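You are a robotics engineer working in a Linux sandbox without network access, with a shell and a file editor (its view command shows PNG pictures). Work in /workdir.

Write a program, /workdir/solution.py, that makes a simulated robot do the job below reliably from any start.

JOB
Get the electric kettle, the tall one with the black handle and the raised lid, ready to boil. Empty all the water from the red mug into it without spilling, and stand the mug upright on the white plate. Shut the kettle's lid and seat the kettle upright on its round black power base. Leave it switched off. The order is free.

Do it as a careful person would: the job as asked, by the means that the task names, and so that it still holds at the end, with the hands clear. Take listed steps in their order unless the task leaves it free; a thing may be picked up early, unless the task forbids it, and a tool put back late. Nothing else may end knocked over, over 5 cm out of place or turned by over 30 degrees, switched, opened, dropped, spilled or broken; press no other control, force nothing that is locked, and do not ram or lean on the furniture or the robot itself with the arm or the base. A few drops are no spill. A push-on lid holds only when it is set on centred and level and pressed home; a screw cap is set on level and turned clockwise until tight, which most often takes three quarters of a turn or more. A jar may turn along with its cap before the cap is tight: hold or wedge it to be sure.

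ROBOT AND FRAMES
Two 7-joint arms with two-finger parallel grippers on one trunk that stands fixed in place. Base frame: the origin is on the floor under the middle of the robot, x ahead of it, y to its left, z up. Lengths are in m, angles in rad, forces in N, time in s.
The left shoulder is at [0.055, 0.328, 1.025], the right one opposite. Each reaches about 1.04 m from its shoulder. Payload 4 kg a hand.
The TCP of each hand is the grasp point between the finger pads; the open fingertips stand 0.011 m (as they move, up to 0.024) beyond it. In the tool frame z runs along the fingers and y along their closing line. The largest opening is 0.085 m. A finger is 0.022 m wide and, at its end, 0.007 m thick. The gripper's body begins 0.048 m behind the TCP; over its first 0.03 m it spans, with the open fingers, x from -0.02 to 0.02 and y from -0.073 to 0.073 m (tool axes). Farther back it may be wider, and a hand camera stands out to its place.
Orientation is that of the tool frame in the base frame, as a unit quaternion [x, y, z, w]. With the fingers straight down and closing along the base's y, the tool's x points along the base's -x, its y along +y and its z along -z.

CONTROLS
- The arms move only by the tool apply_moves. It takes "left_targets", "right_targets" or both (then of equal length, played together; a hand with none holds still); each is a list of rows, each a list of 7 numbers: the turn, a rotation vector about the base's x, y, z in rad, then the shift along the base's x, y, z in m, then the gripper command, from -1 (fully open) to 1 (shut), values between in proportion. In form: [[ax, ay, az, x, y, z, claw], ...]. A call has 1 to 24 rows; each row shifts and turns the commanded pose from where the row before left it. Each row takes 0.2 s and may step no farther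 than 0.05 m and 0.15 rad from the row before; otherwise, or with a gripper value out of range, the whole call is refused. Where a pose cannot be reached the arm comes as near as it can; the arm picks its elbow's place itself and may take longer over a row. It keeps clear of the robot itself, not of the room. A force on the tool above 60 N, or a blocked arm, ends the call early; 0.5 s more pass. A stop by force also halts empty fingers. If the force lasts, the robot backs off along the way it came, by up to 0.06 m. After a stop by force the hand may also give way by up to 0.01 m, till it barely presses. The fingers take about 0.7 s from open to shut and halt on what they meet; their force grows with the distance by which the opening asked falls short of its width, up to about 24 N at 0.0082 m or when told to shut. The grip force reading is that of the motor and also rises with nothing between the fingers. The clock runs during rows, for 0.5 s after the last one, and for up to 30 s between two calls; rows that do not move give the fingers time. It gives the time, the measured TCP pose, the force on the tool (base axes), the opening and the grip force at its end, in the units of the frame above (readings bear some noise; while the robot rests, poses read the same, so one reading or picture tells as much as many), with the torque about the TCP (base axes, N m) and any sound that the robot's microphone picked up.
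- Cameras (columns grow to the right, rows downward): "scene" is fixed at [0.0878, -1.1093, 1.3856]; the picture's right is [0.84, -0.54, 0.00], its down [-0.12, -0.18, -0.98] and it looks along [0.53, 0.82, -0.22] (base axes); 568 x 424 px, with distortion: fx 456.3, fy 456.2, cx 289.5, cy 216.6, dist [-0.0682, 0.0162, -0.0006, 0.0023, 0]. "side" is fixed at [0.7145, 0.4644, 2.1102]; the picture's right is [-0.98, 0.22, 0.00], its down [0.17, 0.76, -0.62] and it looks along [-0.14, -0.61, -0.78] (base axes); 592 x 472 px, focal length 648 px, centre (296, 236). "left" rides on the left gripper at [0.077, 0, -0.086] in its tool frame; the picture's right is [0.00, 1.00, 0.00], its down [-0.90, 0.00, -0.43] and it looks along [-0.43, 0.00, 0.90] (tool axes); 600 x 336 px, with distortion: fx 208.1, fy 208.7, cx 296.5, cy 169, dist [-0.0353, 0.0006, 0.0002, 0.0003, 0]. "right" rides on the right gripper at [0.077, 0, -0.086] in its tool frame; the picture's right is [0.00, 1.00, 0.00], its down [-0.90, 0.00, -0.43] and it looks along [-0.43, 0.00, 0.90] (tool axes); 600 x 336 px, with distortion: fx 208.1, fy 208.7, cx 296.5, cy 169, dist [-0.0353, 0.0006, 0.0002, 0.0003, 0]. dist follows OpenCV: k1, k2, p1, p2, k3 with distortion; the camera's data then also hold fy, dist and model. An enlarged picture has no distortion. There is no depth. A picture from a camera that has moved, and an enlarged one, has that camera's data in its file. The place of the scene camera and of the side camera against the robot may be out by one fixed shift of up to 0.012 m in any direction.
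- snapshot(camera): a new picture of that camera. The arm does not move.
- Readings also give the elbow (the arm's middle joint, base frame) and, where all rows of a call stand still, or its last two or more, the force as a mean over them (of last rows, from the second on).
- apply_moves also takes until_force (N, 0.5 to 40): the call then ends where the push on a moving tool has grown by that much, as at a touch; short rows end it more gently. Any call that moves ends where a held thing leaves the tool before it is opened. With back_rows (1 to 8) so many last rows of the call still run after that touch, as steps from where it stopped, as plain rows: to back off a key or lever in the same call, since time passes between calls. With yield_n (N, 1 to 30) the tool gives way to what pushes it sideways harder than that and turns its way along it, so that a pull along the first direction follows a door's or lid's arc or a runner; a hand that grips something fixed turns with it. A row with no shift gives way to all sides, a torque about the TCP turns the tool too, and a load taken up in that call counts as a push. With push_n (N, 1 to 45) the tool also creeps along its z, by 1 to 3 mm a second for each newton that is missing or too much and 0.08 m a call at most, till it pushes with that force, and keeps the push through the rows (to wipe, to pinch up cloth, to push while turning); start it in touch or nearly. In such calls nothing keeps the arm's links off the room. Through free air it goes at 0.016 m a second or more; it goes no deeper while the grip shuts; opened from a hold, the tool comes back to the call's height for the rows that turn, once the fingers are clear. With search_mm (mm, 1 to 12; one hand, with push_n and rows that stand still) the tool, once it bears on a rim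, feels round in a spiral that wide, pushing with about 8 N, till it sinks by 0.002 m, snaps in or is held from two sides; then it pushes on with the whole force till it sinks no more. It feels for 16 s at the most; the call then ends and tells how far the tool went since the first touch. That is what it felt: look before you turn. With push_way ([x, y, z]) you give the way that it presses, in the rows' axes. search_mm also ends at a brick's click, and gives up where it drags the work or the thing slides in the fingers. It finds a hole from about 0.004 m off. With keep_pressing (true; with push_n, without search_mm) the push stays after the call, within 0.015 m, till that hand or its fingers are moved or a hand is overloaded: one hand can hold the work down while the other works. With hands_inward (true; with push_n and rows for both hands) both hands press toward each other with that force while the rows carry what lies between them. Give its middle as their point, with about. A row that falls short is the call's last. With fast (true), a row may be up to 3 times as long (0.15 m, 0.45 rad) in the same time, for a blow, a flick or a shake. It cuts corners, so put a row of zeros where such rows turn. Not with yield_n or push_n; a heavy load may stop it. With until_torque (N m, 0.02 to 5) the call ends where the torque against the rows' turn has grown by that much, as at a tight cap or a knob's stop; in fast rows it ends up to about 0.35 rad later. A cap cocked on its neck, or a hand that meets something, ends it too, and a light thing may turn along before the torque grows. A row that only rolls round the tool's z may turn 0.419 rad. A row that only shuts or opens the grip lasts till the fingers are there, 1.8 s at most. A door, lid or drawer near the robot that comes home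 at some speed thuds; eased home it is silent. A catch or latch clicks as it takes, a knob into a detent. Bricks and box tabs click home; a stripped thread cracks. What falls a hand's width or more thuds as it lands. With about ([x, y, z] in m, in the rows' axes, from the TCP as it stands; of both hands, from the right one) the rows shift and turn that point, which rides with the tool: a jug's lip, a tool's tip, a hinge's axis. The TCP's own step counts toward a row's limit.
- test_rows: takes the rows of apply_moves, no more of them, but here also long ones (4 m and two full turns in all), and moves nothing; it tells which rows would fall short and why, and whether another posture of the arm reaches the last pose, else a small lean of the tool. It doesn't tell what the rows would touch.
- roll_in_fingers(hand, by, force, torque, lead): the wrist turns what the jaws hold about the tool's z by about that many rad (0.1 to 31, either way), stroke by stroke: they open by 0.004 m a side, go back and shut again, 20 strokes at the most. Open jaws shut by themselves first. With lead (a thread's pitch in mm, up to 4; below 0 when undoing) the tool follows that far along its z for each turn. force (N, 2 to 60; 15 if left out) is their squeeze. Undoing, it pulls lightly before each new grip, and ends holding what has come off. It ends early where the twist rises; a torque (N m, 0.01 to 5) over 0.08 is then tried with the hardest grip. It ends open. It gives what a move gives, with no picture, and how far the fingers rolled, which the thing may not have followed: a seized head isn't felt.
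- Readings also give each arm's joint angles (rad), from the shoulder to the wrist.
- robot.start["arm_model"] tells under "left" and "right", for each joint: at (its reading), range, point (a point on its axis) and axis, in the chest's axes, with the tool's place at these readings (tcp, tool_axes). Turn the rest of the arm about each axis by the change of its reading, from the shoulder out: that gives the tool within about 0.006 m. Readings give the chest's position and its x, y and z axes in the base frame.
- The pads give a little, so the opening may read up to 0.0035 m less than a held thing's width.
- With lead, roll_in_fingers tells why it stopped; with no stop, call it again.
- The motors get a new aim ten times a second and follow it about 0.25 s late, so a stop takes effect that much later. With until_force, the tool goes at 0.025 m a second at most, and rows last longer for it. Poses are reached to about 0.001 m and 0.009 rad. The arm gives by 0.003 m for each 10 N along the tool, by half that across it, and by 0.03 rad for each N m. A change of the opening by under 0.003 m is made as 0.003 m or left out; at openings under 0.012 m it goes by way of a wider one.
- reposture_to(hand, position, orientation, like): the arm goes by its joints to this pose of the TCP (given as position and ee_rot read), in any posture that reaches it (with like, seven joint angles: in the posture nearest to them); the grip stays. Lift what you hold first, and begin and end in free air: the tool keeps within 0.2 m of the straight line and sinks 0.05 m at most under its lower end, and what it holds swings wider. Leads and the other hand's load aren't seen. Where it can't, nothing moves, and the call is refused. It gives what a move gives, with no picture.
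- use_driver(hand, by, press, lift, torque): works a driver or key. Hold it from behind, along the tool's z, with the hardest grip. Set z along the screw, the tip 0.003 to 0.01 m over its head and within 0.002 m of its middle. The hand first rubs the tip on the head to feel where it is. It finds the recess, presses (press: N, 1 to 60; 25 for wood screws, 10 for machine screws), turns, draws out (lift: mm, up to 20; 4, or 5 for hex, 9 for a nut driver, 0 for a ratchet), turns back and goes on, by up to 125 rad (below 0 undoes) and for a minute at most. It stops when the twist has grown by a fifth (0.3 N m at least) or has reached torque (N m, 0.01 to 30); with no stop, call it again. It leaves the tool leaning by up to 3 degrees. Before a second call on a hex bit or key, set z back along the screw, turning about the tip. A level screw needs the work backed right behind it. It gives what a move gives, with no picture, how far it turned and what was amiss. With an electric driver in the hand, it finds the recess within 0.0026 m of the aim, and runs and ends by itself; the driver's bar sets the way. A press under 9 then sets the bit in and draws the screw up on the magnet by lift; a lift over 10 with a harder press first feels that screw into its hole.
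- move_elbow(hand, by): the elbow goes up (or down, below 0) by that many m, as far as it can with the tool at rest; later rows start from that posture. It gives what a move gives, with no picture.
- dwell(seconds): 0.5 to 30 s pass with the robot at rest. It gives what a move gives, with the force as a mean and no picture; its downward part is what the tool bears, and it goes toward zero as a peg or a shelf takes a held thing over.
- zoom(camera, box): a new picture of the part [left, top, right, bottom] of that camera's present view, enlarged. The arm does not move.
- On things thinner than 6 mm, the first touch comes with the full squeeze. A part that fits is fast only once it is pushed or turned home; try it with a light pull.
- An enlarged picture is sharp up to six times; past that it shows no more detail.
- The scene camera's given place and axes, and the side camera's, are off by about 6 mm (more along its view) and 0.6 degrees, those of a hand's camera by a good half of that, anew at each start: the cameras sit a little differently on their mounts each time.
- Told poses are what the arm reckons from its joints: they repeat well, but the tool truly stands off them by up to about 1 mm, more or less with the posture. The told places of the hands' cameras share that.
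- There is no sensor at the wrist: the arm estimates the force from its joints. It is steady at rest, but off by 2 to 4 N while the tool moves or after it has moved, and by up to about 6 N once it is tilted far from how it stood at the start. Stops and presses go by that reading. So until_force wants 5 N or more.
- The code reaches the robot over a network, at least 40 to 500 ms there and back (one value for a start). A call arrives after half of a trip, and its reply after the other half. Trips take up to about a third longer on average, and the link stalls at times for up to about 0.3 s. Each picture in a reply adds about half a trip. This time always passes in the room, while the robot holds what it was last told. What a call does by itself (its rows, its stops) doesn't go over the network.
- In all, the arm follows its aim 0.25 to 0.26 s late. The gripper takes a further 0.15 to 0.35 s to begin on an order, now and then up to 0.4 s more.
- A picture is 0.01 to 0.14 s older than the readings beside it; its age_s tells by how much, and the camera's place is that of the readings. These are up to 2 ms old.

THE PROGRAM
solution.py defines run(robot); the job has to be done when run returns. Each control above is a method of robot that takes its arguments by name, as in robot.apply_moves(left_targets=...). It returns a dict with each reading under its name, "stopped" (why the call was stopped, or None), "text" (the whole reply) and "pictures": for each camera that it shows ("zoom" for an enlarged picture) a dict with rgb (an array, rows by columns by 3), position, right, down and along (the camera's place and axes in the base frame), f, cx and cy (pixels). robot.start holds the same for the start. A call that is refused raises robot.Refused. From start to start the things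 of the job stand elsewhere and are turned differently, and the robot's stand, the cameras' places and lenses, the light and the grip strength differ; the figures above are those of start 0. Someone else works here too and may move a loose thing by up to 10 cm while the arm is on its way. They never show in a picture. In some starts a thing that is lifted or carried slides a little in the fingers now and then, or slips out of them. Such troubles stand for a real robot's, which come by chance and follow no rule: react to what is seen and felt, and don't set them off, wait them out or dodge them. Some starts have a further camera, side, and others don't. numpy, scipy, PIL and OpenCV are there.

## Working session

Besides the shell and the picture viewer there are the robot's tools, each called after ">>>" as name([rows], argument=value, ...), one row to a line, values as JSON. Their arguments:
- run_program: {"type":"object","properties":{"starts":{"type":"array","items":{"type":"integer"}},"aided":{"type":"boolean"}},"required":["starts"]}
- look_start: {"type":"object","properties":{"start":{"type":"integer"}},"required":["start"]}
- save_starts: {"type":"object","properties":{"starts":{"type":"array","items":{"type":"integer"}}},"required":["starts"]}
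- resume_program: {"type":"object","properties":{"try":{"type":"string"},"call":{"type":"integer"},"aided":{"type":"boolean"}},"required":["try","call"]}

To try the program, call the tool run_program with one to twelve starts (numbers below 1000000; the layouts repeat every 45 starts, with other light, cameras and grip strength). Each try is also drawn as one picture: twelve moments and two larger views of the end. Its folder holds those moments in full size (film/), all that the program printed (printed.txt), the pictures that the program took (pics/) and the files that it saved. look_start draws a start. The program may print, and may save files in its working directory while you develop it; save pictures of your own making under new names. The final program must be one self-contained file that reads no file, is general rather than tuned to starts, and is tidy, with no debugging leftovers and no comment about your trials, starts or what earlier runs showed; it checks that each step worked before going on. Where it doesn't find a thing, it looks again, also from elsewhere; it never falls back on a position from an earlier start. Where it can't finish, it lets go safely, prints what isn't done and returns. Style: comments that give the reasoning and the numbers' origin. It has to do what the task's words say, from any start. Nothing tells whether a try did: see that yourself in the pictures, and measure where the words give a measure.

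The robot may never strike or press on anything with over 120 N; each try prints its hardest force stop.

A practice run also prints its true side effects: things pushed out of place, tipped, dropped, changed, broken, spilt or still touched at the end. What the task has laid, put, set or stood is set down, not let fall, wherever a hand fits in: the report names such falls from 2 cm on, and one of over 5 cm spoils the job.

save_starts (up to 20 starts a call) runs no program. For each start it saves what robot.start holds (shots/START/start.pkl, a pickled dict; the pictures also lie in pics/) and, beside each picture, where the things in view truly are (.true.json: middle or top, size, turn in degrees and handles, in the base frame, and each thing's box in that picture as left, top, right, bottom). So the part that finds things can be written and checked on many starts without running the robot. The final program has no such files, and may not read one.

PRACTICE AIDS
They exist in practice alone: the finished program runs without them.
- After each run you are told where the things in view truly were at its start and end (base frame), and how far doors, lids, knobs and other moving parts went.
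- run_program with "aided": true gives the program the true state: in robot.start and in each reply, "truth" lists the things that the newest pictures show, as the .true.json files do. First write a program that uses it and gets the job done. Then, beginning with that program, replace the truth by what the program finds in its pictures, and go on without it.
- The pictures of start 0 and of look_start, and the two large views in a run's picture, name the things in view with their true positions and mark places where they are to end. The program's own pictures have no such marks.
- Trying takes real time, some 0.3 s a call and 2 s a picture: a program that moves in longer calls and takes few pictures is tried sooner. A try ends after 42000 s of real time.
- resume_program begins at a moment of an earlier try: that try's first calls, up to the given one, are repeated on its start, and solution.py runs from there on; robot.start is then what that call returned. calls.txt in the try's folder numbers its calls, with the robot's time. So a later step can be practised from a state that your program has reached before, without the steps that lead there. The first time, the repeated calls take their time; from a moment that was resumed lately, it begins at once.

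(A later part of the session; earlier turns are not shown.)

```bash
cd /workdir; cp old/solution_run033.py solution.py; cat src/a_geometry.py src/b_things.py
```

```text
"""Empty the red mug into the kettle, stand it on the plate, shut the lid and seat the kettle.

The things are found with the hand cameras, by fitting their measured shapes to the pictures.
The right hand does the work; the left one watches, and helps where it reaches better.
Every move is picked from many candidates with a model of the arm and of what stands around.
Lengths are in m and angles in rad. A pose is a 4 x 4 matrix in the base frame.
"""
from collections import namedtuple
from itertools import product

import cv2
import numpy as np
from scipy.spatial import ConvexHull
from scipy.spatial.distance import cdist
from scipy.spatial.transform import Rotation

DEG = np.pi / 180
UP = np.array([0.0, 0.0, 1.0])
COUNTER = 0.92  # height of the worktop


class Failed(Exception):
    """A step cannot be finished; the message says why."""


# ---------------------------------------------------------------- geometry

def norm(v):
    return np.sqrt(np.einsum("...i,...i", v, v))


def unit(v):
    v = np.asarray(v, float)
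    return v / (norm(v)[..., None] + 1e-12)


def wrap(angle):
    return (angle + np.pi) % (2 * np.pi) - np.pi


def heading(azimuth):
    return np.stack([np.cos(azimuth), np.sin(azimuth), np.zeros_like(azimuth)], -1)


def bearing(v):
    return np.arctan2(v[..., 1], v[..., 0])


def pose(place=(0, 0, 0), turn=(0, 0, 0)):
    """Poses from places and rotation vectors."""
    place, turn = np.broadcast_arrays(np.asarray(place, float), np.asarray(turn, float))
    out = np.zeros(place.shape[:-1] + (4, 4))
    matrices = Rotation.from_rotvec(turn.reshape(-1, 3).copy()).as_matrix()
    out[..., :3, :3] = matrices.reshape(place.shape + (3,))
    out[..., :3, 3] = place
    out[..., 3, 3] = 1
    return out


def standing(place, yaw=0.0):
    return pose(place, np.multiply.outer(yaw, UP))


def aimed(place, azimuth, pitch):
    """The tool pointing along an azimuth and pitched down, with its camera on top."""
    level = pose(turn=np.pi * unit([1, 0, 1]))
    return standing(place, azimuth) @ pose(turn=np.multiply.outer(pitch, [0, 1, 0])) @ level


def origin(frame):
    return frame[..., :3, 3]


def yaw_of(frame):
    return bearing(frame[..., :3, 0])


def tilt_of(frame):
    return np.arccos(np.clip(frame[..., 2, 2], -1, 1))


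def inverse(frame):
    return np.linalg.inv(frame)


def apply(frame, points):
    """Points (n x 3) of a frame, or of each of many frames, in the base frame."""
    return points @ np.swapaxes(frame[..., :3, :3], -1, -2) + frame[..., None, :3, 3]


def shifted(frame, by):
    return pose(by) @ frame


def backed(tool, by):
    return tool @ pose(np.multiply.outer(by, -UP))


def turned(frame, about, turn):
    about = np.asarray(about, float)
    return pose(about, turn) @ pose(-about) @ frame


def turn_between(first, last):
    change = last[..., :3, :3] @ np.swapaxes(first[..., :3, :3], -1, -2)
    return Rotation.from_matrix(change.reshape(-1, 3, 3)).as_rotvec().reshape(change.shape[:-1])


def alike(first, last, shift, turn):
    return norm(origin(last) - origin(first)) < shift and norm(turn_between(first, last)) < turn


def line(first, last, steps):
    """Poses on the straight way from first (left out) to last, along a new last list axis."""
    first, last = np.broadcast_arrays(first, last)
    part = np.linspace(0, 1, steps + 1)[1:, None]
    out = pose(turn=turn_between(first, last)[..., None, :] * part) @ first[..., None, :, :]
    out[..., :3, 3] = origin(first)[..., None, :] + (origin(last) - origin(first))[..., None, :] * part
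    return out


def route(keys, steps):
    """Straight legs through key poses, the first one included."""
    keys = np.broadcast_arrays(*keys)
    legs = [line(a, b, n) for a, b, n in zip(keys, keys[1:], steps)]
    return np.concatenate([keys[0][..., None, :, :]] + legs, -3)


def choices(*values):
    """All combinations of the values, as one flat array for each."""
    return [grid.ravel() for grid in np.meshgrid(*values, indexing="ij")]


def circle(radius, height, count):
    return radius * heading(np.arange(count) * 2 * np.pi / count) + height * UP


def resampled(corners, step):
    """Points at even steps along a polyline."""
    run = np.r_[0, np.cumsum(norm(np.diff(corners, axis=0)))]
    at = np.linspace(0, run[-1], int(run[-1] / step) + 2)
    return np.column_stack([np.interp(at, run, column) for column in corners.T])


def spheres(centres, radius):
    centres = np.asarray(centres, float).reshape(-1, 3)
    return np.column_stack([centres, np.full(len(centres), radius)])


def placed_spheres(rows, frame):
    return np.column_stack([apply(frame, rows[:, :3]), rows[:, 3]])


def to_polyline(points, corners):
    nearest = np.inf
    for a, b in zip(corners, corners[1:]):
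        along = np.clip((points - a) @ (b - a) / ((b - a) @ (b - a)), 0, 1)
        nearest = np.minimum(nearest, norm(points - a - along[..., None] * (b - a)))
    return nearest


def to_cylinder(points, radius, low, high):
    """Signed distance to a solid cylinder round the z axis."""
    out = np.hypot(points[..., 0], points[..., 1]) - radius
    over = np.maximum(low - points[..., 2], points[..., 2] - high)
    return np.hypot(np.maximum(out, 0), np.maximum(over, 0)) + np.minimum(np.maximum(out, over), 0)


# ---------------------------------------------------------------- edges
# An edge is a row of numbers: a point, the edge's direction there, a direction that leads out across
# it, its cue, and whether it shows only as part of the thing's outline.

# What the colour does on the way out across an edge, as weights of red, green and blue.
RED, WHITE, DARK, ANY = range(4)
CUES = np.array([[-0.8, 0.4, 0.4], [0, -0.5, -0.5], [1.3, 0.3, -0.6], [0, 0, 0]])
SPACING = 0.005


def edges(points, along, outward, cue, outline):
    return np.column_stack([points, along, outward, np.full((len(points), 2), [cue, outline])])


def ring(radius, height, cue, outline=False):
    outward = circle(1, 0, int(2 * np.pi * radius / SPACING))
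    return edges(radius * outward + height * UP, np.cross(UP, outward), outward, cue, outline)


def flanks(wall, eye, cue):
    """The two lines along which a round wall (rows of height and radius) turns away from the eye."""
    z, radius = resampled(wall, SPACING).T
    slope = np.gradient(radius, z)
    half = np.arccos(np.clip((radius + slope * (eye[2] - z)) / norm(eye[:2]), -1, 1))
    seen = (half > 0.3) & (half < np.pi - 0.3)
    z, radius, slope, half = (np.tile(column[seen], 2)[:, None] for column in (z, radius, slope, half))
    outward = heading(bearing(eye) + half[:, 0] * np.repeat([1, -1], seen.sum()))
    return edges(radius * outward + z * UP, UP + slope * outward, outward, cue, True)


def tube(corners, thick, wide, eye, cue, outline):
    """The two sides of a handle in the x-z plane, whose oval section has these half axes."""
    middle = resampled(corners, SPACING)
    along = unit(np.gradient(middle, axis=0))
    across = unit(np.cross(along, eye - middle))
    scale = np.array([thick, wide, thick])
    offset = scale * unit(scale * across)
    return np.vstack([edges(middle + side * offset, along, side * across, cue, outline) for side in (1, -1)])


def placed(rows, frame):
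    turn = frame[:3, :3].T
    return np.column_stack([apply(frame, rows[:, :3]), rows[:, 3:6] @ turn, rows[:, 6:9] @ turn, rows[:, 9:]])


# ---------------------------------------------------------------- the things
# Sizes are measured on enlarged pictures. Each thing's frame lies in the middle of its foot,
# with z up and x toward its handle. REACH is the radius of a ball round its middle that holds all
# of it; AROUND is how much free worktop is counted on beside it. MARK tells how it is found from
# above: the height of its round top, the radius and cue of each ring there, and its colour.

class Thing:
    HANDLE = None
    pose = None
    lifted = False  # whether it has been in the air, and so may have come down on anything

    @property
    def place(self):
        return origin(self.pose)

    @property
    def middle(self):
        return self.place + self.pose[:3, 2] * self.HEIGHT / 2

    def distance(self, points):
        """Signed distance of points in the base frame to the thing."""
        return self.solid((points - self.place) @ self.pose[:3, :3])

    def overlaps(self, other):
        return norm((self.place - other.place)[:2]) < self.RADIUS + other.RADIUS - 0.005


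# A handle's bar is gripped at a place, with the TCP a little short of it. The hand comes at one of the skews
# to either side of the handle's direction, at one of the pitches (the first of each is best), and is rolled so
# that the inner finger is the upper one (all in degrees). The fingers go in opened to gap and shut to width.
Grip = namedtuple("Grip", "place short skews pitches roll gap width")


class Vessel(Thing):
    """A thing that is carried by its handle.

    FOOT is the radius that it stands on. It weighs WEIGHT (N) when it is set down, and is lifted by RISE
    at a time, which lets it tip by no more than 10 degrees. As it is lifted it sags by about SAG.
    If the hand tips up by TIP meanwhile, it stays upright and swings back toward the hand by as much.
    """

    def settled(self, holds):
        """Its poses in the tool frame once it hangs."""
        turn = np.outer(np.sign(holds[:, 2, 1]), [-self.TIP, 0, self.TIP]) - [0, self.SAG, 0]
        return holds @ turned(np.eye(4), self.GRIP.place, turn)

    def bottom(self, frame):
        return origin(frame)[..., 2] - self.FOOT * np.sin(tilt_of(frame))

    def at_height(self, frame, bottom):
        return shifted(frame, (bottom - self.bottom(frame))[..., None] * UP)

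    def landing(self, hanging, rest):
        """How it is to meet its resting place: square to it but for the sag of its nose, which lands first."""
        frame = standing([0, 0, 0], yaw_of(rest) - yaw_of(hanging)) @ hanging
        dip = np.minimum((inverse(rest) @ frame)[..., 0, 2], 0)
        return rest @ turned(np.eye(4), [-self.FOOT, 0, 0], np.multiply.outer(dip, [0, 1, 0]))


class Mug(Vessel):
    name = "mug"
    RADIUS, HEIGHT, REACH, AROUND, FOOT = 0.039, 0.095, 0.09, 0.09, 0.037
    HANDLE = np.array([[0.041, 0, 0.073], [0.0463, 0, 0.081], [0.053, 0, 0.083], [0.0624, 0, 0.0786],
                       [0.070, 0, 0.068], [0.072, 0, 0.0575], [0.0696, 0, 0.0475], [0.0633, 0, 0.036],
                       [0.056, 0, 0.0265], [0.047, 0, 0.0204], [0.0395, 0, 0.014]])
    GRIP = Grip([0.0695, 0, 0.056], 0.007, [100], [25, 18, 35], 0, 0.024, 0.013)
    MARK = 0.0966, [(0.0385, WHITE)], RED
    WEIGHT, RISE, SAG, TIP = 2, 0.015, 11 * DEG, 0

    def carried(self, frame):
        """It is kept level, however it sags in the fingers."""
        return standing(origin(frame), yaw_of(frame))

    def solid(self, points):
        return np.minimum(to_cylinder(points, self.RADIUS, 0, self.HEIGHT), to_polyline(points, self.HANDLE) - 0.0045)

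    def edges(self, eye):
        wall = np.array([[0.007, 0.0381], [0.09, 0.0399]])
        return np.vstack([ring(0.0382, 0.0966, WHITE), ring(0.0381, 0.006, RED, True), flanks(wall, eye, RED),
                          tube(self.HANDLE, 0.0046, 0.0072, eye, RED, True)])

    def hull(self):
        wall = [circle(self.RADIUS - 0.004, z, 14) for z in np.linspace(0.004, self.HEIGHT - 0.004, 5)]
        return np.vstack([spheres(wall, 0.005), spheres(resampled(self.HANDLE, 0.015), 0.007)])


class Kettle(Vessel):
    name = "kettle"
    RADIUS, HEIGHT, REACH, AROUND, FOOT = 0.0675, 0.215, 0.23, 0.12, 0.064
    WALL = np.array([[0.014, 0.067], [0.05, 0.0675], [0.10, 0.0657], [0.165, 0.0603], [0.215, 0.055]])  # z, radius
    HANDLE = np.array([[0.060, 0, 0.207], [0.092, 0, 0.2045], [0.105, 0, 0.197], [0.1124, 0, 0.182],
                       [0.115, 0, 0.073], [0.108, 0, 0.059], [0.096, 0, 0.051], [0.070, 0, 0.0454]])
    # Rolled fingers meet the round bar one above the other, like a fork, and so bear the kettle's
    # leverage. They are kept flat and high in the loop, where it could not slide far down or off them.
    GRIP = Grip([0.113, 0, 0.157], -0.002, [94], [8, 14, 22], 25, 0.055, 0.038)
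    # The smaller skews leave the knuckle little room, but reach a handle that points away from the robot.
    GRIP_TO_TURN = Grip([0.1135, 0, 0.15], 0.003, [94, 86, 79], [40, 30, 50, 20], 0, 0.046, 0.026)
    MARK = 0.215, [(0.0525, DARK), (0.058, WHITE)], DARK
    # It hangs on the round bar like a gate on a post. Swinging back, it soon meets the fingers' links, but
    # nothing would stop it on the far side; so the hand tips up, by half of what takes it to those links.
    WEIGHT, RISE, SAG, TIP = 17, 0.03, 4 * DEG, 7 * DEG
    SWITCH = np.array([[0.070, 0, 0.022], [0.108, 0, 0.023]])
    SPOUT = np.array([[-0.052, 0, 0.195], [-0.062, 0, 0.211]])
    HINGE = np.array([0.0595, 0, 0.219])
    KNOB = np.array([-0.016, 0, 0.026])  # its top, from the middle of the lid
    RAISED = 82 * DEG
    lid = RAISED

    def carried(self, frame):
        """It is kept upright but for the sag of its nose: levelling that would only pry the fingers apart."""
        across = frame[..., :3, 1]
        return turned(frame, origin(frame), np.arcsin(across[..., 2:]) * unit(np.cross(UP, across)))

    def lid_frame(self):
        """The middle of the lid in the kettle's frame; z is the lid's outer side."""
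        return pose(self.HINGE, [0, self.lid, 0]) @ pose([-0.057, 0, 0])

    def solid(self, points):
        on_lid = apply(inverse(self.lid_frame()), points)
        dome = 0.009 * np.maximum(1 - (norm(on_lid[..., :2]) / 0.057) ** 2, 0)
        return np.minimum.reduce([
            to_cylinder(points, np.interp(points[..., 2], *self.WALL.T), 0, self.HEIGHT),
            to_polyline(points, self.HANDLE) - 0.013,
            to_polyline(points, self.SWITCH) - 0.011,
            to_polyline(points, self.SPOUT) - 0.007,
            np.maximum(to_cylinder(on_lid, 0.057, -0.002, dome), -0.047 - on_lid[..., 0]),  # cut off at the spout
            to_cylinder(on_lid - self.KNOB, 0.012, -0.02, 0)])

    def edges(self, eye):
        lid = ring(0.057, 0, ANY)
        return np.vstack([
            ring(0.0538, self.HEIGHT, DARK), ring(0.0565, self.HEIGHT, WHITE),  # the bright rim
            ring(0.0567, 0.201, ANY), ring(0.0607, 0.165, ANY),  # the chrome band
            ring(0.0668, 0.014, ANY), flanks(self.WALL, eye, ANY), tube(self.HANDLE, 0.0098, 0.0164, eye, ANY, False),
            placed(lid[lid[:, 0] > -0.043], self.lid_frame())])

    def hull(self):
        wall = [circle(radius - 0.011, z, 12) for z, radius in self.WALL]
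        rest = np.vstack([resampled(self.HANDLE, 0.03), self.SWITCH, self.SPOUT])
        return np.vstack([spheres(wall, 0.013), spheres(rest, 0.013)])


class Plate(Thing):
    name = "plate"
    RADIUS, HEIGHT, REACH, AROUND = 0.1, 0.0208, 0.1, 0.03
    FLOOR = 0.0065
    PLAY = 0.03  # this far from the middle the mug's foot is still on the flat floor
    MARK = 0.0208, [(0.0997, WHITE)], WHITE
    spot = np.zeros(3)  # where the mug is to stand, from the middle

    def solid(self, points):
        return to_cylinder(points, self.RADIUS, 0, self.HEIGHT)

    def edges(self, eye):
        return ring(0.0997, self.HEIGHT, WHITE)

    def seat(self):
        return standing(self.place + self.spot + self.FLOOR * UP)


class Base(Thing):
    name = "power base"
    RADIUS, HEIGHT, REACH, AROUND = 0.078, 0.023, 0.08, 0.02
    FLOOR = 0.016
    MARK = 0.02, [(0.0774, DARK)], DARK

    def solid(self, points):
        return to_cylinder(points, self.RADIUS, 0, self.HEIGHT)

    def edges(self, eye):
        return np.vstack([ring(0.0774, 0.0226, DARK, True), ring(0.078, 0.002, DARK, True), ring(0.067, 0.0158, ANY)])

    def seat(self):
        """A base that lies aslant on its cord is pressed about half flat by the kettle."""
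        top = self.pose @ pose(self.FLOOR * UP, [0, 0, -yaw_of(self.pose)])
        return line(standing(origin(top)), top, 2)[0]


class Spot(Thing):
    """A free place on the worktop."""
    name = "worktop"

    def __init__(self, place):
        self.pose = standing(place)

    def seat(self):
        return self.pose


class Outline(Thing):
    """Edges that are looked for on their own, and that hide nothing."""

    def solid(self, points):
        return np.ones(points.shape[:-1])


class RaisedLid(Outline):
    """The part of the raised lid's rim that stands well clear of the kettle."""

    def __init__(self, kettle):
        self.pose = kettle.pose @ kettle.lid_frame()

    def edges(self, eye):
        rim = ring(0.057, 0, ANY)
        return rim[(rim[:, 0] > -0.043) & (rim[:, 0] < 0.03)]


class Fingers(Outline):
    """The light strips on top of a hand's open pads. They show where its camera truly sits."""
    TOP, INNER, OUTER, ROOT = 0.011, 0.0442, 0.0494, -0.0261

    def __init__(self, arm):
        self.pose = arm.pose

    def edges(self, eye):
        parts = []
        for side in (-1, 1):
            for across, outward in ((self.INNER, -side), (self.OUTER, side)):
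                points = [self.TOP, side * across, 0] + np.outer(np.linspace(self.ROOT + 0.004, -0.003, 24), UP)
                parts.append(edges(points, [UP] * 24, [[0, outward, 0]] * 24, WHITE, False))
            points = np.linspace([self.TOP, side * 0.046, self.ROOT], [self.TOP, side * 0.048, self.ROOT], 12)
            parts.append(edges(points, [[0, 1, 0]] * 12, [-UP] * 12, WHITE, False))
        return np.vstack(parts)
```

```bash
cd /workdir; cat src/g_eyes.py src/i_job.py
```

```text
# ---------------------------------------------------------------- finding the things

# The part of the worktop that is searched: all that the right hand can reach.
CELL = 0.003
GRID = np.insert(np.stack(np.mgrid[0.25:1.149:CELL, -1.05:0.449:CELL], -1), 2, COUNTER, -1)


def mark_votes(view, height, rings, colour):
    """For each place on the worktop, how well a thing's round top shows there, and how much of it could."""
    points = GRID + height * UP
    coarse = points[2::5, 2::5]
    free = unblocked(coarse.reshape(-1, 3), origin(view.pose), view.blockers).reshape(coarse.shape[:2])
    seen = view.contains(view.project(points)) & np.kron(free, np.ones((5, 5), bool))
    colours = view.colours(points)
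    grey = colours.mean(2)
    cells = int(1.4 * rings[0][0] / CELL)
    x, y = np.mgrid[-cells:cells + 1, -cells:cells + 1] * CELL
    radii, votes = np.hypot(x, y) + 1e-9, 0
    for radius, cue in rings:
        slopes = np.gradient(cv2.GaussianBlur(colours @ CUES[cue], (3, 3), 0.5)) / (12 + cv2.blur(grey, (7, 7)) / 2)
        slopes *= seen / (np.hypot(*slopes) + 0.1)
        band = np.exp(-0.5 * ((radii - radius) / 0.002) ** 2)
        band /= band.sum()
        votes = votes + sum(cv2.filter2D(slope, -1, band * way / radii) for slope, way in zip(slopes, (x, y)))
    # Light and dark count against the picture's own middle grey. The mug's red lies round its white inside.
    light = grey / np.median(view.rgb.mean(2)) - 1
    tint = {RED: 8 * (colours[..., 0] / (3 * grey + 10) - 0.47), WHITE: light, DARK: -2 * light}[colour]
    patch, gain = (radii < 1.4 * rings[0][0], 6) if colour == RED else (radii < 0.9 * rings[0][0], 1)
    fill = np.minimum(gain * cv2.filter2D(np.clip(tint, 0, 1) * seen, -1, patch / patch.sum()), 1)
    return cv2.dilate(votes * (0.15 + fill), np.ones((3, 3))), cv2.filter2D(seen.astype(float), -1, band)


def likely_places(votes):
    """The three places that the summed votes of some views favour, the likeliest first."""
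    score, places = votes[0] / (1 + votes[1]), []
    for _ in range(3):
        places.append(GRID[np.unravel_index(score.argmax(), score.shape)])
        score[norm(GRID - places[-1]) < 0.04] = -1
    return places


def spreads(across, up=1e-4, tilt=1e-4, yaw=1e-4):
    return np.array([across, across, up, tilt, tilt, yaw])


class Eyes:
    """Keeps the things' poses up to date."""

    SURE = 0.42  # a true fit finds over half of its edges, a false one under a third

    def __init__(self, robot, arms, things):
        self.arms, self.things = arms, things
        self.mug, self.kettle, self.plate, self.base = things
        self.cameras = [Camera(robot, name, arms) for name in robot.start["pictures"]]
        self.hands = {camera.arm: camera for camera in self.cameras if camera.arm}
        self.fingers = [(camera.first, Fingers(arm)) for arm, camera in self.hands.items()]
        refine(self.fingers, [], {}, list(self.hands.values()), (0.005, 0.003, 0.0015, 0.001))
        self.votes, self.sightings = {}, {}

    def trusted(self):
        return [camera for camera in self.cameras if camera.trusted]

    def close_ups(self, thing, cameras, margin):
        """Enlarged pictures of a thing from those cameras that see enough of it."""
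        sightings = []
        for camera in cameras:
            points = visible_edges(thing, self.things, origin(camera.pose), camera.blockers())[0]
            points = points[camera.first.contains(camera.first.project(points, camera.pose))]
            if len(points) >= 25:
                sightings.append((camera.close_up(points, margin), thing))
        return sightings

    def prior(self, thing):
        """How freely a standing thing may lie: the base may rest on its cord, a vessel on that or on a dish."""
        yaw = 1e-4 if thing.HANDLE is None else 0.2
        propped = thing is self.base or thing.lifted or thing is not self.plate and any(
            thing.overlaps(dish) for dish in (self.plate, self.base))
        if propped:
            return Prior(thing.pose, thing.place, spreads(0.01, 0.005, 0.07, yaw))
        place = thing.place * [1, 1, 0] + COUNTER * UP
        return Prior(standing(place, yaw_of(thing.pose)), place, spreads(0.01, 0.0005, 0.003, yaw))

    def shift(self, thing, sightings, pivot, spread, tries=1000):
        twist, score = search(sightings, self.things, pivot, spread, tries)
        thing.pose = twisted(thing.pose, pivot, twist)
        return score

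    def spin(self, thing, sightings):
        """Tries the handle at every side; the present side is kept unless another is clearly better."""
        before, tried = thing.pose, []
        for turn in np.arange(18) * 20 * DEG:
            thing.pose = before @ standing([0, 0, 0], turn)
            score = self.shift(thing, sightings, thing.place, spreads(0.003, yaw=0.12), 100)
            tried.append((score + 8 * (turn == 0), thing.pose))
        thing.pose = max(tried, key=lambda pair: pair[0])[1]

    def settle(self, thing, sightings, spin=False):
        """Fits a standing thing that is within about 0.03 m of its pose; gives the share of its edges that show."""
        for _ in range(3):
            prior = self.prior(thing)
            thing.pose = prior.pose
            self.shift(thing, sightings, prior.pivot, np.minimum(prior.spread, spreads(0.008, 1, 1, 0.08)))
            if norm(thing.place - prior.pivot) < 0.006:
                break
        if spin and thing.HANDLE is not None:
            self.spin(thing, sightings)
        share, count = refine(sightings, self.things, {thing: self.prior(thing)})
        return share if count > 40 else 0

    def revisit(self, dish, sightings):
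        """The same for a dish. A vessel may hide most of it, and a fit to the rest drifts easily;
        so it keeps its pose unless another one is clearly better. A kettle that stands clear of the
        worktop at the base's place is itself proof of the base, however little of that shows.
        """
        before, fixed = dish.pose, Prior(dish.pose, dish.place, spreads(1e-4))
        kept = refine(sightings, self.things, {dish: fixed}, reaches=(0.001,))[0] + 0.08
        under_kettle = self.kettle.pose @ pose(-Base.FLOOR * UP)
        propped = self.kettle.place[2] > COUNTER + Base.FLOOR / 2
        covered = dish is self.base and propped and norm(origin(under_kettle) - dish.place) < 0.018
        if covered:
            dish.pose = under_kettle  # the kettle's weight may have rocked it
        moved = self.settle(dish, sightings)
        if moved < kept:
            dish.pose = before
        return 1 if covered else max(kept, moved)

    def follow(self, arm, sightings):
        """Fits a held thing, which may have slid, or sagged about the grip; says whether it is there."""
        thing, grip, best = arm.load, origin(arm.pose), (0, None)
        expected = arm.pose @ arm.hold
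        for sag, swivel in np.array([[0, 0], [12, 0], [24, 0], [-12, 0], [6, 22], [6, -22]]) * DEG:
            thing.pose = turned(expected, grip, expected[:3, :3] @ [0, -sag, swivel])
            for spread in (spreads(0.004, 0.006, 0.08, 0.1), spreads(0.002, 0.002, 0.04, 0.04)):
                self.shift(thing, sightings, grip, spread)
            prior = Prior(expected, grip, spreads(0.004, 0.008, 0.15, 0.15))
            share, _ = refine(sightings, self.things, {thing: prior})
            best = max(best, (share, thing.pose), key=lambda pair: pair[0])
            if share > self.SURE + 0.15:
                break
        thing.pose = best[1] if best[0] > self.SURE else expected
        arm.hold = inverse(arm.pose) @ thing.pose
        return best[0] > self.SURE

    def recapture(self, arm):
        """Fits a kettle that has swung round its bar to somewhere beyond the fingertips."""
        kettle, grip, tried = self.kettle, origin(arm.pose), []
        sightings = [(camera.close_up(grip[None], 0.25), kettle) for camera in self.trusted() if camera.arm is not arm]
        for height, skew, pitch in product([0.165, 0.19], range(120, 241, 20), range(-45, 16, 15)):
            kettle.pose = arm.pose @ inverse(aimed([0.113, 0, height], skew * DEG, pitch * DEG))
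            tried.append((self.shift(kettle, sightings, grip, spreads(0.005, 0.006, 0.08, 0.08), 150), kettle.pose))
        arm.hold = inverse(arm.pose) @ max(tried, key=lambda pair: pair[0])[1]
        self.follow(arm, sightings)

    def look(self, thing, spin=False):
        """Updates a thing's pose from where the cameras are; says whether the thing was seen."""
        sightings = self.close_ups(thing, self.trusted(), 0.035)
        for arm in self.arms:
            if arm.load is thing:
                return bool(sightings) and self.follow(arm, sightings)
        before = thing.pose
        if sightings:
            share = self.revisit(thing, sightings) if thing.HANDLE is None else self.settle(thing, sightings, spin)
            if share > self.SURE:
                return True
        self.hunt([thing])
        self.glance(self.trusted())
        if self.identify(thing):
            return True
        thing.pose = before
        return False

    def clear_spot(self, sightings):
        """Where on the plate's flat floor the mug stands clear of anything dark, such as a cord."""
        x, y = np.mgrid[-24:25, -24:25] * CELL
        floor = np.stack([x, y, 0 * x], -1)
        shades = [view.colours(self.plate.place + floor + (Plate.FLOOR + 0.003) * UP).mean(2) for view, _ in sightings]
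        dark = floor[np.median([shade / np.percentile(shade, 80) for shade in shades], 0) < 0.4]
        spots = floor[norm(floor) < Plate.PLAY]
        room = cdist(spots, dark).min(1, initial=Mug.FOOT + 0.006)
        return spots[np.argmax(room - 0.1 * norm(spots))]

    def lid_raised(self):
        """Looks whether the lid is up. Over half of its outline shows then; by chance, a third may."""
        kettle, shown = self.kettle, []
        kettle.lid = Kettle.RAISED
        for view, _ in self.close_ups(kettle, self.trusted(), 0.035):
            offsets, clear = Scan(view, RaisedLid(kettle), [self.mug], 0.004).peaks(0.002)
            shown.extend(clear * (np.abs(offsets) < 0.003))
        if sum(shown) <= 0.46 * len(shown):
            kettle.lid = 0
        return kettle.lid > 0

    # A hunt gathers votes over several views, and close-ups of the favourite places.

    def hunt(self, things):
        self.votes = {thing: 0 for thing in things}
        self.sightings = {thing: [] for thing in things}

    def glance(self, cameras):
        for view in [camera.wide() for camera in cameras]:
            for thing in self.votes:
                self.votes[thing] = self.votes[thing] + np.array(mark_votes(view, *thing.MARK))
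        for thing, votes in self.votes.items():
            thing.pose = standing(likely_places(votes)[0])
        for thing in self.votes:
            self.sightings[thing] += self.close_ups(thing, cameras, 0.06)

    def identify(self, thing):
        """Whether one of the favourite places holds the thing."""
        for rank, place in enumerate(likely_places(self.votes[thing])):
            thing.pose = standing(place)
            sightings = self.close_ups(thing, self.trusted(), 0.06) if rank else self.sightings[thing]
            if sightings:
                self.shift(thing, sightings, place, spreads(0.012))
                if self.settle(thing, sightings, spin=True) > self.SURE:
                    if thing is self.plate:
                        thing.spot = self.clear_spot(sightings)
                    return True
        return False

    def calibrate(self):
        """Moves cameras and things till all views agree; then takes in the room's cameras too."""
        for thing, sightings in self.sightings.items():
            self.shift(thing, sightings, thing.place, spreads(0.012))
            if thing is self.kettle:
                self.spin(thing, sightings)
        sightings = sum(self.sightings.values(), self.fingers)
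        refine(sightings, self.things, {thing: self.prior(thing) for thing in self.things},
               list(self.hands.values()), (0.006, 0.004, 0.002, 0.001, 0.001))
        for camera in self.cameras:
            if not camera.arm:
                self.enlist(camera)

    def enlist(self, camera):
        """Finds a room camera's error from the things, whose poses the hands' cameras have given."""
        sightings = [pair for thing in self.things for pair in self.close_ups(thing, [camera], 0.06)]
        if len(sightings) < 3:
            return
        pivot = np.mean([thing.place for thing in self.things], 0)
        twist, _ = search(sightings, self.things, pivot, np.array([0.013] * 3 + [0.008] * 3), 2000)
        seen_from = inverse(camera.mount) @ inverse(twisted(np.eye(4), pivot, twist)) @ camera.pose
        camera.error = np.r_[origin(seen_from), turn_between(np.eye(4), seen_from)]
        camera.trusted = refine(sightings, self.things, {}, [camera])[0] > self.SURE
        for view, thing in sightings if camera.trusted else []:
            self.sightings[thing].append((view, thing))


# ---------------------------------------------------------------- the job

MUG_AIMS = [-50, 180, -110]  # the yaws (in degrees) at which the mug's handle suits the right hand


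class Job(Handling):
    """The job's steps. Each can be begun anew at any point, and ends with a check of its result."""

    def __init__(self, robot):
        super().__init__(robot)
        self.placed = set()  # the vessels that have been seen to stand well
        self.base_home = None  # where the power base was first seen
        self.shoves_left = 3
        self.doubts_left = 4  # how often a slight lean of the mug is refused; each new try at it takes two

    def deliver(self, thing, dish, aims, done):
        if self.right.load or not done():
            uses = self.planner.deliveries(thing, dish)
            self.pick_up(thing, uses, {thing: aims})
            self.convey(self.right, uses, dish)
            self.set_down(self.right, dish.seat())
            if not done():
                raise Retry(f"the {thing.name} does not stand well on the {dish.name}")

    def base_on_plate(self):
        """On the plate's rim it slants by about 10 degrees; beside it, by no more than its cord makes it."""
        return self.base.overlaps(self.plate) and tilt_of(self.base.pose) > 5 * DEG

    def clear_plate(self):
        """A base that lies on the plate's rim would lever the plate up under the kettle's weight.

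        It is pushed off, if that leaves it well within the 0.05 m by which a thing may be moved.
        The job can be done without this, so it is given up after a few tries.
        """
        plate, base = self.plate, self.base
        if self.base_home is None:
            self.base_home = base.place
        beside = plate.place + (Plate.RADIUS + Base.RADIUS) * unit((base.place - plate.place) * [1, 1, 0])
        if self.shoves_left and self.base_on_plate() and norm(beside - self.base_home) < 0.04:
            self.shoves_left -= 1
            planned = {plate: plate.pose, base: base.pose}
            plan = self.begin(self.planner.shoves(self.right))
            self.see(plate, base)
            self.check_unmoved(planned, 0.006)
            plan.arm.move(plan.paths[1], step=0.004, until_force=12)
            self.recover()
            base.pose = standing(beside)
            self.see(plate, base)
            if self.base_on_plate():
                raise Retry("the power base still lies on the plate")

    def mug_in_reach(self):
        """The hand needs about 0.05 m beside the kettle to get at a mug behind it."""
        self.see(self.mug, self.kettle)
        sight = np.array([self.right.chain.shoulder * [1, 1, 0] + COUNTER * UP, self.mug.place])
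        return to_polyline(self.kettle.place, sight) > Kettle.RADIUS + 0.045

    def check_lid_up(self):
        """No water may go onto a shut lid. Before giving up, both hands look again from their lookouts."""
        if not self.eyes.lid_raised():
            self.put_back(self.right)
            self.post(self.right)
            self.see(self.kettle)
            raise Retry("the lid is not seen") if self.eyes.lid_raised() else Failed("the lid has fallen shut")

    def empty_mug(self):
        arm, mug = self.right, self.mug
        if arm.load is not mug:
            # A kettle that hides the mug goes aside, toward the plate: between two things that stand on it,
            # the worktop is sure to go on. At 0.26 m it leaves the hand 0.09 m between itself and the plate.
            beside_plate = self.plate.place + 0.26 * unit((self.kettle.place - self.plate.place) * [1, 1, 0])
            self.deliver(self.kettle, Spot(beside_plate), [110, -70], self.mug_in_reach)
        aims = {self.kettle: [110, 60, 160, -30], mug: MUG_AIMS}  # at these yaws the raised lid is out of the way
        try:
            self.pick_up(mug, self.planner.pours, aims, np.inf if mug in self.placed else 2 * HARD)
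        except NoWay:
            self.place_mug()  # on the plate it has room all round, and it leaves the kettle free to be turned
            raise
        tilting = self.convey(arm, self.planner.pours, self.kettle)
        self.check_lid_up()
        if not arm.can_follow(tilting @ inverse(arm.hold)):
            raise Retry("the arm cannot tip the mug from here")
        way_back = [*tilting[-2::-1], mug.pose, mug.carried(mug.pose)]
        try:
            # One brisk move: water that runs slowly clings to the mug's wall and drips off its foot.
            self.carry(arm, tilting, step=0.05, turn=0.08)
            if tilt_of(mug.pose) < POUR - 4 * DEG:  # the mug has sagged in the fingers
                self.carry(arm, tilting[-1])
            arm.rest(1.5)
            if tilt_of(mug.pose) < POUR - 8 * DEG:
                raise Retry("the mug was not tipped far enough")
        finally:
            if arm.load:
                arm.move([frame @ inverse(arm.hold) for frame in way_back if tilt_of(frame) <= tilt_of(mug.pose)],
                         step=0.02, turn=0.09)

    def stands_on(self, thing, dish, offset):
        """Whether a vessel stands level with its dish and this near to its place on it."""
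        self.see(thing, dish)
        on_seat = inverse(dish.seat()) @ thing.pose
        miss = norm(origin(on_seat)[:2])
        # A kettle that is off centre and leans by 3 degrees has a foot on the base's rim, unless the base rocks.
        on_rim = dish is self.base and miss > 0.004 and tilt_of(dish.pose) < 1.5 * DEG
        tilt = 2.5 * DEG if on_rim else 9 * DEG
        slack = 1.5 if thing in self.placed else 1  # so that noise does not undo an earlier verdict
        if miss < slack * offset and tilt_of(on_seat) < slack * tilt:
            self.placed.add(thing)
            return True
        return False

    def mug_placed(self):
        """A mug that leans has a foot on something, such as the cord; the free side is the one that it leans to."""
        mug, plate = self.mug, self.plate
        placed = self.stands_on(mug, plate, 0.03)
        offset = (mug.place - plate.place) * [1, 1, 0]
        if norm(offset) < Plate.PLAY + 0.01 and tilt_of(mug.pose) > 4 * DEG:  # a level one reads 2 degrees at most
            spot = offset + 0.025 * unit(mug.pose[:3, 2] * [1, 1, 0])
            plate.spot = unit(spot) * min(norm(spot), Plate.PLAY)
            if self.doubts_left:
                self.doubts_left -= 1
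                return False
        return placed

    def kettle_seated(self):
        return self.stands_on(self.kettle, self.base, 0.008)

    def place_mug(self):
        self.deliver(self.mug, self.plate, MUG_AIMS, self.mug_placed)

    def seat_kettle(self):
        self.deliver(self.kettle, self.base, [140, 180, 80, -70], self.kettle_seated)

    def reach_lid(self, moves):
        """Brings shut fingers to the start of a move at the lid; gives the arm and the legs that remain."""
        def planning():
            plans = moves(self.right)
            if not plans or plans[0].cost > EASY:
                plans = sorted(plans + moves(self.left), key=lambda plan: plan.cost)
            return plans

        plans = self.arranged(planning, {self.kettle: [110, 180, -90]})
        planned = self.kettle.pose
        plan = self.begin(plans)
        self.see(self.kettle)
        self.check_unmoved({self.kettle: planned}, 0.012)
        return plan.arm, [shifted(path, self.kettle.place - origin(planned)) for path in plan.paths[1:]]

    def shut_lid(self):
        self.see(self.kettle, self.mug)
        if self.kettle.lid:
            arm, (push, away) = self.reach_lid(self.planner.nudges)
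            self.go(arm, push, step=0.008)
            self.go(arm, away)
            if self.eyes.lid_raised():
                raise Retry("the lid stayed up")
        arm, (down, away) = self.reach_lid(self.planner.presses)
        arm.heard, strokes = "", 0
        touched = arm.move([down[0], shifted(down[-1], -0.012 * UP)], step=0.004, until_force=6)
        # Each stroke adds about 4 N. The stiffest catch takes 40 N; one that is home already stays silent.
        while touched and "click" not in arm.heard and arm.force[2] < 45 and strokes < 14:
            arm.play([[0, 0, 0, 0, 0, -0.004, arm.claw]])
            strokes += 1
        latched = "click" in arm.heard or arm.force[2] >= 45
        arm.move(shifted(arm.pose, (0.01 + 0.004 * strokes) * UP), step=0.01)
        arm.move(away)
        if not latched:
            self.kettle.lid = Kettle.RAISED  # a nudge does no harm if it is down after all
            raise Retry("the lid did not latch")

    def attempt(self, step):
        self.planner.whim = 0
        for _ in range(12):
            try:
                if self.missing:
                    self.find()
                return step()
            except Retry as trouble:
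                reason = str(trouble)
                self.planner.whim += 0 if isinstance(trouble, Changed) else 0.4
                self.recover()
        raise Failed(reason)

    def work(self, open_steps):
        """Does the steps, striking each from the list; then sees that all still holds with the hands clear."""
        for arm in self.arms:
            arm.move(raised(arm, arm.pose), step=0.04)
        while open_steps:
            self.attempt(open_steps[0])
            del open_steps[0]
        for step in (self.place_mug, self.seat_kettle):
            open_steps.append(step)
            self.post(self.right)
            self.attempt(step)
            open_steps.clear()
        # A kettle whose foot is above the height of the base's rim does not sit in a dish that lies the right way up.
        # Turning the base over is not part of the job, so that is only reported.
        if self.kettle.place[2] > COUNTER + Base.HEIGHT + 0.003 or tilt_of(self.kettle.pose) > 7 * DEG:
            open_steps.append(self.seat_kettle)
            raise Failed("it stands on the power base, but that lies upside down or far aslant")


def run(robot):
    job = Job(robot)
    open_steps = [job.clear_plate, job.empty_mug, job.place_mug, job.shut_lid, job.seat_kettle]
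    try:
        job.work(open_steps)
        print("Done: mug emptied and on the plate, lid shut, kettle on its base.")
    except Exception as reason:  # whatever the cause, a load must not be left in the air
        print(f"Not done: {', '.join(step.__name__.replace('_', ' ') for step in open_steps)} ({reason}).")
        for arm in job.arms:
            if arm.load:
                job.put_back(arm)
```

```bash
cd /workdir; cat src/h_handling.py
```

```text
# ---------------------------------------------------------------- handling things

class Retry(Exception):
    """Something was not as expected; the step begins anew after a fresh look."""


class Changed(Retry):
    """The plan was not at fault: a thing has moved or slid."""


class NoWay(Retry):
    """The arm cannot get at a thing where it stands."""


# Two rounds of looking: for each stop, the lookouts that the hands go to.
ROUNDS = [[{"right": 0, "left": 0}, {"right": 1}, {"right": 2, "left": 0}],
          [{"right": 3, "left": 1}, {"right": 4, "left": 2}, {"right": 1, "left": 0}]]
SHUT = 0.004  # fingers that are closer than this hold nothing
# A way to turn a vessel on the spot: the pose that it leaves, its cost, and the plans for its first swivel.
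Turn = namedtuple("Turn", "thing pose effort plans")
EASY, HARD = 1.5, 10  # a plan that costs less is not worth turning anything for; one that costs more, worth many turns


class Handling:
    """Moves that check themselves: getting about, taking, carrying and setting down."""

    def __init__(self, robot):
        self.arms = self.right, self.left = Arm(robot, "right"), Arm(robot, "left")
        self.things = self.mug, self.kettle, self.plate, self.base = Mug(), Kettle(), Plate(), Base()
        self.planner = Planner(self.arms, self.things)
        self.eyes = Eyes(robot, self.arms, self.things)
        self.missing = list(self.things)
        self.grip = self.gap = None  # the tool in the frame of the thing last taken, and the opening before
        self.trail = []  # where that thing stood, and its poses since then

    # Looking

    def find(self):
        """Looks for the missing things from one lookout after another."""
        for stops in ROUNDS:
            self.eyes.hunt(self.missing)
            for stop in stops:
                arms = [arm for arm in self.arms[::-1] if arm.side in stop]
                for arm in arms:
                    if not arm.load:
                        self.post(arm, stop[arm.side])
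                self.eyes.glance([self.eyes.hands[arm] for arm in arms])
            if len(self.missing) == len(self.things):
                self.eyes.calibrate()
            self.missing = [thing for thing in self.missing if not self.eyes.identify(thing)]
            if not self.missing:
                return
        raise Failed(f"the {self.missing[0].name} was not found")

    def see(self, *things, spin=False):
        for thing in things:
            if not self.eyes.look(thing, spin):
                self.missing.append(thing)
                raise Retry(f"the {thing.name} is not to be seen")

    def check_unmoved(self, planned, shift):
        for thing, before in planned.items():
            if not alike(before, thing.pose, shift, 12 * DEG):
                raise Changed(f"the {thing.name} has moved")

    def swung(self, arm):
        """Fingers that have closed to the bar's own thickness no longer hold the kettle like a fork."""
        return arm.load is self.kettle and SHUT < arm.gap < Kettle.GRIP.width - 0.007

    def watch(self, arm):
        """Sees how the load hangs, if need be from elsewhere; one that cannot be seen is put down."""
        load, other = arm.load, self.other(arm)
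        if self.swung(arm):
            raise Changed("the kettle has swung round in the fingers")
        seen = self.eyes.look(load) or self.post(other, 1) and self.eyes.look(load)
        self.post(other)
        if not seen:
            if arm.gap > SHUT:
                self.put_back(arm)
            raise Retry(f"the {load.name} is not seen in the hand")

    # Getting about

    def other(self, arm):
        return self.left if arm is self.right else self.right

    def travel(self, arm, goal, angles=None):
        """From one high pose to another: straight if that ends in the posture wanted, else by the joints."""
        path = line(arm.pose, goal, 12)
        postures, slack = arm.chain.follow(arm.angles[None], path[None])
        links = arm.chain.links(postures[0])
        free = links[:, 4, 2].min() > 1.13 and to_polyline(links, MAST).min() > 0.11
        direct = slack[0] > 0.1 and free and (angles is None or np.abs(postures[0, -1] - angles).max() < 0.3)
        if direct and arm.can_follow(path) and not arm.move(goal, step=0.04, turn=0.13) and arm.at(goal):
            return True
        if angles is None:
            angles = arm.chain.easiest(goal)
        if arm.reposture(angles, goal):
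            return True
        for way in ([goal], [raised(arm, aimed(arm.chain.shoulder + [0.4, 0, 0], 0, 50 * DEG)), goal]):
            path = route([arm.pose, *way], [8] * len(way))[1:]
            if arm.can_follow(path) and not arm.move(path):
                arm.reposture(angles, goal)
                return arm.at(goal)
        return False

    def post(self, arm, number=0):
        goal = LOOKOUTS[arm.side][number]
        return arm.at(goal) or self.travel(arm, goal)

    def go(self, arm, path, **options):
        """Moves along a path. A load bends the arm a little, so the end need only be near."""
        stopped = arm.move(path, **options)
        if stopped or not alike(arm.pose, np.reshape(path, (-1, 4, 4))[-1], 0.025 if arm.load else 0.008, 0.15):
            raise Retry(stopped or "the arm fell short")

    def begin(self, plans):
        """Takes the arm down the first leg of the best plan that the robot itself can follow."""
        planned = {thing: thing.pose for thing in (self.mug, self.kettle)}
        for plan in plans[:8]:
            arm = plan.arm
            self.post(self.other(arm))
            if self.travel(arm, plan.paths[0][0], plan.angles) and arm.can_follow(np.concatenate(plan.paths)):
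                arm.set_gap(plan.gap)
                for thing in planned:
                    self.eyes.look(thing)
                self.check_unmoved(planned, 0.012)
                self.go(arm, plan.paths[0])
                return plan
        raise NoWay("no way found for the arm")

    def confirmed(self, plans):
        """The best plan from the arm's present posture that the robot itself can follow."""
        return next((plan for plan in plans[:12] if plan.arm.can_follow(np.concatenate(plan.paths))), None)

    def back_out(self, arm):
        """Takes an empty hand out from between the things; failing a plan, well back along its fingers."""
        if origin(arm.pose)[2] < HIGH - 0.02:
            plan = self.confirmed(self.planner.exits(arm))
            arm.move(plan.paths[0][-1] if plan else backed(arm.pose, 2 * BACK), step=0.012)

    def rise(self, arm):
        if origin(arm.pose)[2] < HIGH - 0.02:
            arm.move(raised(arm, arm.pose))

    # Taking and setting down

    def take(self, plans, grasps):
        """Goes in for a grasp in stages, following small shifts of the thing, and shuts the fingers."""
        thing, planned = grasps.thing, grasps.thing.pose
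        plan = self.begin(plans)
        arm, self.grip, self.gap = plan.arm, inverse(planned) @ plan.paths[1][-1], grasps.gap
        for short, options in ((0.045, {"step": 0.012}), (0, {"step": 0.005, "until_force": 9})):
            self.see(thing, spin=short > 0)
            self.check_unmoved({thing: planned}, 0.015)
            self.go(arm, backed(thing.pose @ self.grip, short), **options)
        arm.set_gap(0)
        if abs(arm.gap - grasps.width) > 0.007:
            arm.set_gap(grasps.gap)
            raise Retry(f"the fingers missed the {thing.name}")
        arm.load, arm.hold, self.trail = thing, inverse(arm.pose) @ thing.pose, [thing.pose]
        return plan

    def carry(self, arm, frames, step=0.015, turn=0.06):
        """Takes the load through these poses, and looks at it."""
        self.go(arm, frames @ inverse(arm.hold), step=step, turn=turn)
        self.watch(arm)

    def lift(self, arm):
        """Raises the load a little at a time, since it sags as it takes its weight, till it hangs free."""
        thing = arm.load
        floor, thing.lifted = thing.bottom(thing.pose), True
        aim = thing.pose @ pose(turn=[np.sign(arm.hold[2, 1]) * thing.TIP, 0, 0])
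        for _ in range(5):
            self.carry(arm, thing.at_height(aim, floor + thing.RISE), step=0.005)
            aim = thing.carried(thing.pose)
            if alike(thing.pose, aim, 1, 0.07) and thing.bottom(thing.pose) > floor + thing.RISE / 2:
                return
        raise Retry(f"the {thing.name} does not hang free")

    def convey(self, arm, uses, target):
        """Takes the load through the first three legs of a carry; gives its poses for the fourth."""
        plan = self.confirmed(self.planner.go_on(arm, uses))
        if not plan:
            self.put_back(arm)
            raise Retry("no way found to carry it on")
        load, hold, aim = arm.load, arm.hold, target.pose
        for path in plan.paths[:3]:
            self.trail.append(load.pose)
            self.carry(arm, path @ hold)
            if target in self.things:
                self.see(target)
            self.check_unmoved({target: aim}, 0.01)
            if not alike(hold, arm.hold, 0.012, 8 * DEG):
                raise Changed(f"the {load.name} has slid in the fingers")
        return target.pose @ inverse(aim) @ plan.paths[3] @ hold

    def land(self, arm, rest):
        """Lands the load's nose and lets the load tip level about it; says whether it stands."""
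        thing, hanging = arm.load, arm.force[2]
        landed = thing.landing(thing.pose, rest) @ inverse(arm.hold)
        level = shifted(landed, origin(rest @ inverse(arm.hold)) - origin(landed))
        # The arm springs back by up to 1 mm for each N that it is relieved of.
        path = [shifted(landed, 0.005 * UP), landed, level, shifted(level, -0.035 * UP)]
        stopped = arm.move(path, step=0.003, until_force=thing.WEIGHT + 4)
        for _ in range(5):  # after such a stop the hand gives way, and so takes up part of the weight again
            if stopped and arm.force[2] < hanging + thing.WEIGHT - 5:
                arm.move(shifted(arm.pose, -0.003 * UP))
        return bool(stopped) or arm.force[2] > hanging + max(thing.WEIGHT - 5, 4)

    def set_down(self, arm, seat):
        thing = arm.load
        rest = seat @ standing([0, 0, 0], yaw_of(thing.pose))
        arm.move(shifted(thing.landing(thing.carried(thing.pose), rest), 0.015 * UP) @ inverse(arm.hold), step=0.006)
        self.watch(arm)
        if not self.land(arm, rest):
            raise Retry(f"the {thing.name} met nothing to stand on")
        self.release(arm, rest)

    def put_back(self, arm):
        """Takes the load back the way it came, sets it down where it stood and lets go."""
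        thing, (rest, *way) = arm.load, self.trail
        above = shifted(thing.landing(thing.carried(thing.pose), rest), thing.RISE * UP)
        arm.move(shifted(np.array([*way[::-1], above]), 0.01 * UP) @ inverse(arm.hold), step=0.015, turn=0.06)
        self.eyes.look(thing)
        self.land(arm, rest)
        self.release(arm, rest)

    def stand_up(self, arm):
        """Sets down a kettle that has swung out beyond the fingers and hangs aslant in their pinch.

        It is lowered till its foot bears, and rocked back about that point while it pivots between the pads.
        """
        kettle = self.kettle
        self.eyes.recapture(arm)
        arm.move(kettle.at_height(kettle.pose, COUNTER) @ inverse(arm.hold), step=0.005, until_force=6)
        axis = unit(np.cross(kettle.pose[:3, 2], UP))
        toe = kettle.place + Kettle.FOOT * np.cross(kettle.pose[:3, 2], axis)
        rocking = turned(kettle.pose, toe, np.outer(np.linspace(0, tilt_of(kettle.pose), 7)[1:], axis))
        rigid = rocking @ inverse(arm.hold)
        path = line(arm.pose, aimed(origin(rigid[-1]), bearing(rigid[-1, :3, 2]), 15 * DEG), len(rigid))
        path[:, :3, 3] = origin(rigid)
        for tool in path:
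            arm.move(tool, step=0.005, turn=0.05, until_force=15)
        kettle.pose, self.grip = rocking[-1], inverse(rocking[-1]) @ path[-1]
        self.release(arm, kettle.pose)

    def centre(self, arm, thing, rest):
        """Centres the open fingers on what they held, if it is still there; says whether it is.

        A thing that is not seen standing may hang aslant from a finger, and is let down to its place.
        """
        seen = self.eyes.look(thing, spin=True)
        if not seen:
            arm.move(rest @ self.grip, step=0.005, turn=0.05, until_force=8)
        if (seen or self.eyes.look(thing, spin=True)) and alike(arm.pose, thing.pose @ self.grip, 0.04, 0.6):
            arm.move(thing.pose @ self.grip, step=0.005, turn=0.05, until_force=8)
            return True
        return not seen

    def release(self, arm, rest):
        """Opens and backs out. A finger may hook the handle, so the hand rises only once it is seen to be free."""
        thing, arm.load = arm.load, None
        arm.set_gap(self.gap)
        for tried in range(3):
            if not self.centre(arm, thing, rest) and tried:
                break
            self.back_out(arm)
        self.rise(arm)

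    def recover(self):
        """Brings the hands into a state from which a step can begin."""
        for arm in self.arms:
            if self.swung(arm):
                self.stand_up(arm)
            load = arm.load
            # Fingers that have shut have lost their load, unless its handle still hangs on them.
            if load and arm.gap < SHUT and not (self.eyes.look(load) and load.bottom(load.pose) > COUNTER + 0.025):
                self.release(arm, load.pose)
            if not arm.load:
                self.back_out(arm)
                self.rise(arm)

    # Turning vessels to where the arm can work with them

    def grasps_to_turn(self, thing):
        return self.planner.by_body() if thing is self.mug else self.planner.by_handle(thing, thing.GRIP_TO_TURN)

    def swivel_plans(self, thing, yaw):
        """Plans for either arm that turn a thing on the spot a good deal nearer to a yaw."""
        grasps = self.grasps_to_turn(thing)
        uses = self.planner.swivels(grasps, yaw)
        return sorted((plan for arm in self.arms for plan in self.planner.fetch(arm, grasps, uses, False)),
                      key=lambda plan: plan.cost) if uses else []

    def swivel(self, thing, plans):
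        before = thing.pose
        plan = self.take(plans, self.grasps_to_turn(thing))
        arm = plan.arm
        arm.move(thing.pose @ inverse(before) @ plan.paths[2], step=0.012, turn=0.07)
        self.release(arm, thing.pose)
        self.see(thing)

    def supposing(self, poses, planning):
        """The plans that there would be with things at other poses."""
        before = {thing: thing.pose for thing in poses}
        for thing in poses:
            thing.pose = poses[thing]
        plans = planning()
        for thing in poses:
            thing.pose = before[thing]
        return plans

    def turn_options(self, thing, yaws, most):
        """What up to so many swivels toward each yaw would achieve."""
        for yaw in np.array(yaws) * DEG:
            turn = Turn(thing, thing.pose, 0, None)
            for _ in range(most):
                plans = self.supposing({thing: turn.pose}, lambda: self.swivel_plans(thing, yaw))
                if not plans:
                    break
                reached = plans[0].paths[2][-1] @ inverse(plans[0].paths[1][-1]) @ turn.pose
                turn = Turn(thing, reached, turn.effort + 1 + plans[0].cost / 2, turn.plans or plans)
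                yield turn

    def arranged(self, planning, aims, limit=np.inf):
        """The plans for a step, after turning vessels toward some of their aims if that is worth it.

        There are none if turns and step together would cost more than the limit.
        """
        plans = planning()
        for _ in range(5):
            least, chosen = plans[0].cost if plans else np.inf, None
            if least < EASY:
                break
            most = 3 if least > HARD else 1
            options = [[None, *self.turn_options(thing, yaws, most)] for thing, yaws in aims.items()]
            mixes = [[turn for turn in mix if turn] for mix in product(*options)][1:]
            efforts = [sum(turn.effort for turn in mix) for mix in mixes]
            for effort, mix in sorted(zip(efforts, mixes), key=lambda pair: pair[0]):
                if effort < least - 0.3:
                    found = self.supposing({turn.thing: turn.pose for turn in mix}, planning)
                    if found and effort + found[0].cost < least:
                        least, chosen = effort + found[0].cost, mix[0]
            if least > limit:
                return []
            if not chosen:
                break
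            self.swivel(chosen.thing, chosen.plans)
            plans = planning()
        return plans

    def pick_up(self, thing, uses, aims, limit=np.inf):
        """Has the right hand hold a vessel in a way that lets it go on; it may do so already."""
        if self.right.load is not thing:
            self.see(*self.things, spin=True)
            grasps = self.planner.by_handle(thing, thing.GRIP)
            plans = self.arranged(lambda: self.planner.fetch(self.right, grasps, uses, True), aims, limit)
            self.take(plans, grasps)
            self.lift(self.right)
            # A handle that pries the fingers apart may slide off their tips if they point down.
            if self.right.gap > grasps.width + 0.007 and pitch_of(self.right.pose) > 11 * DEG and not self.planner.wary:
                self.planner.wary = True
                self.put_back(self.right)
                raise Changed(f"the {thing.name} hangs loosely")
```

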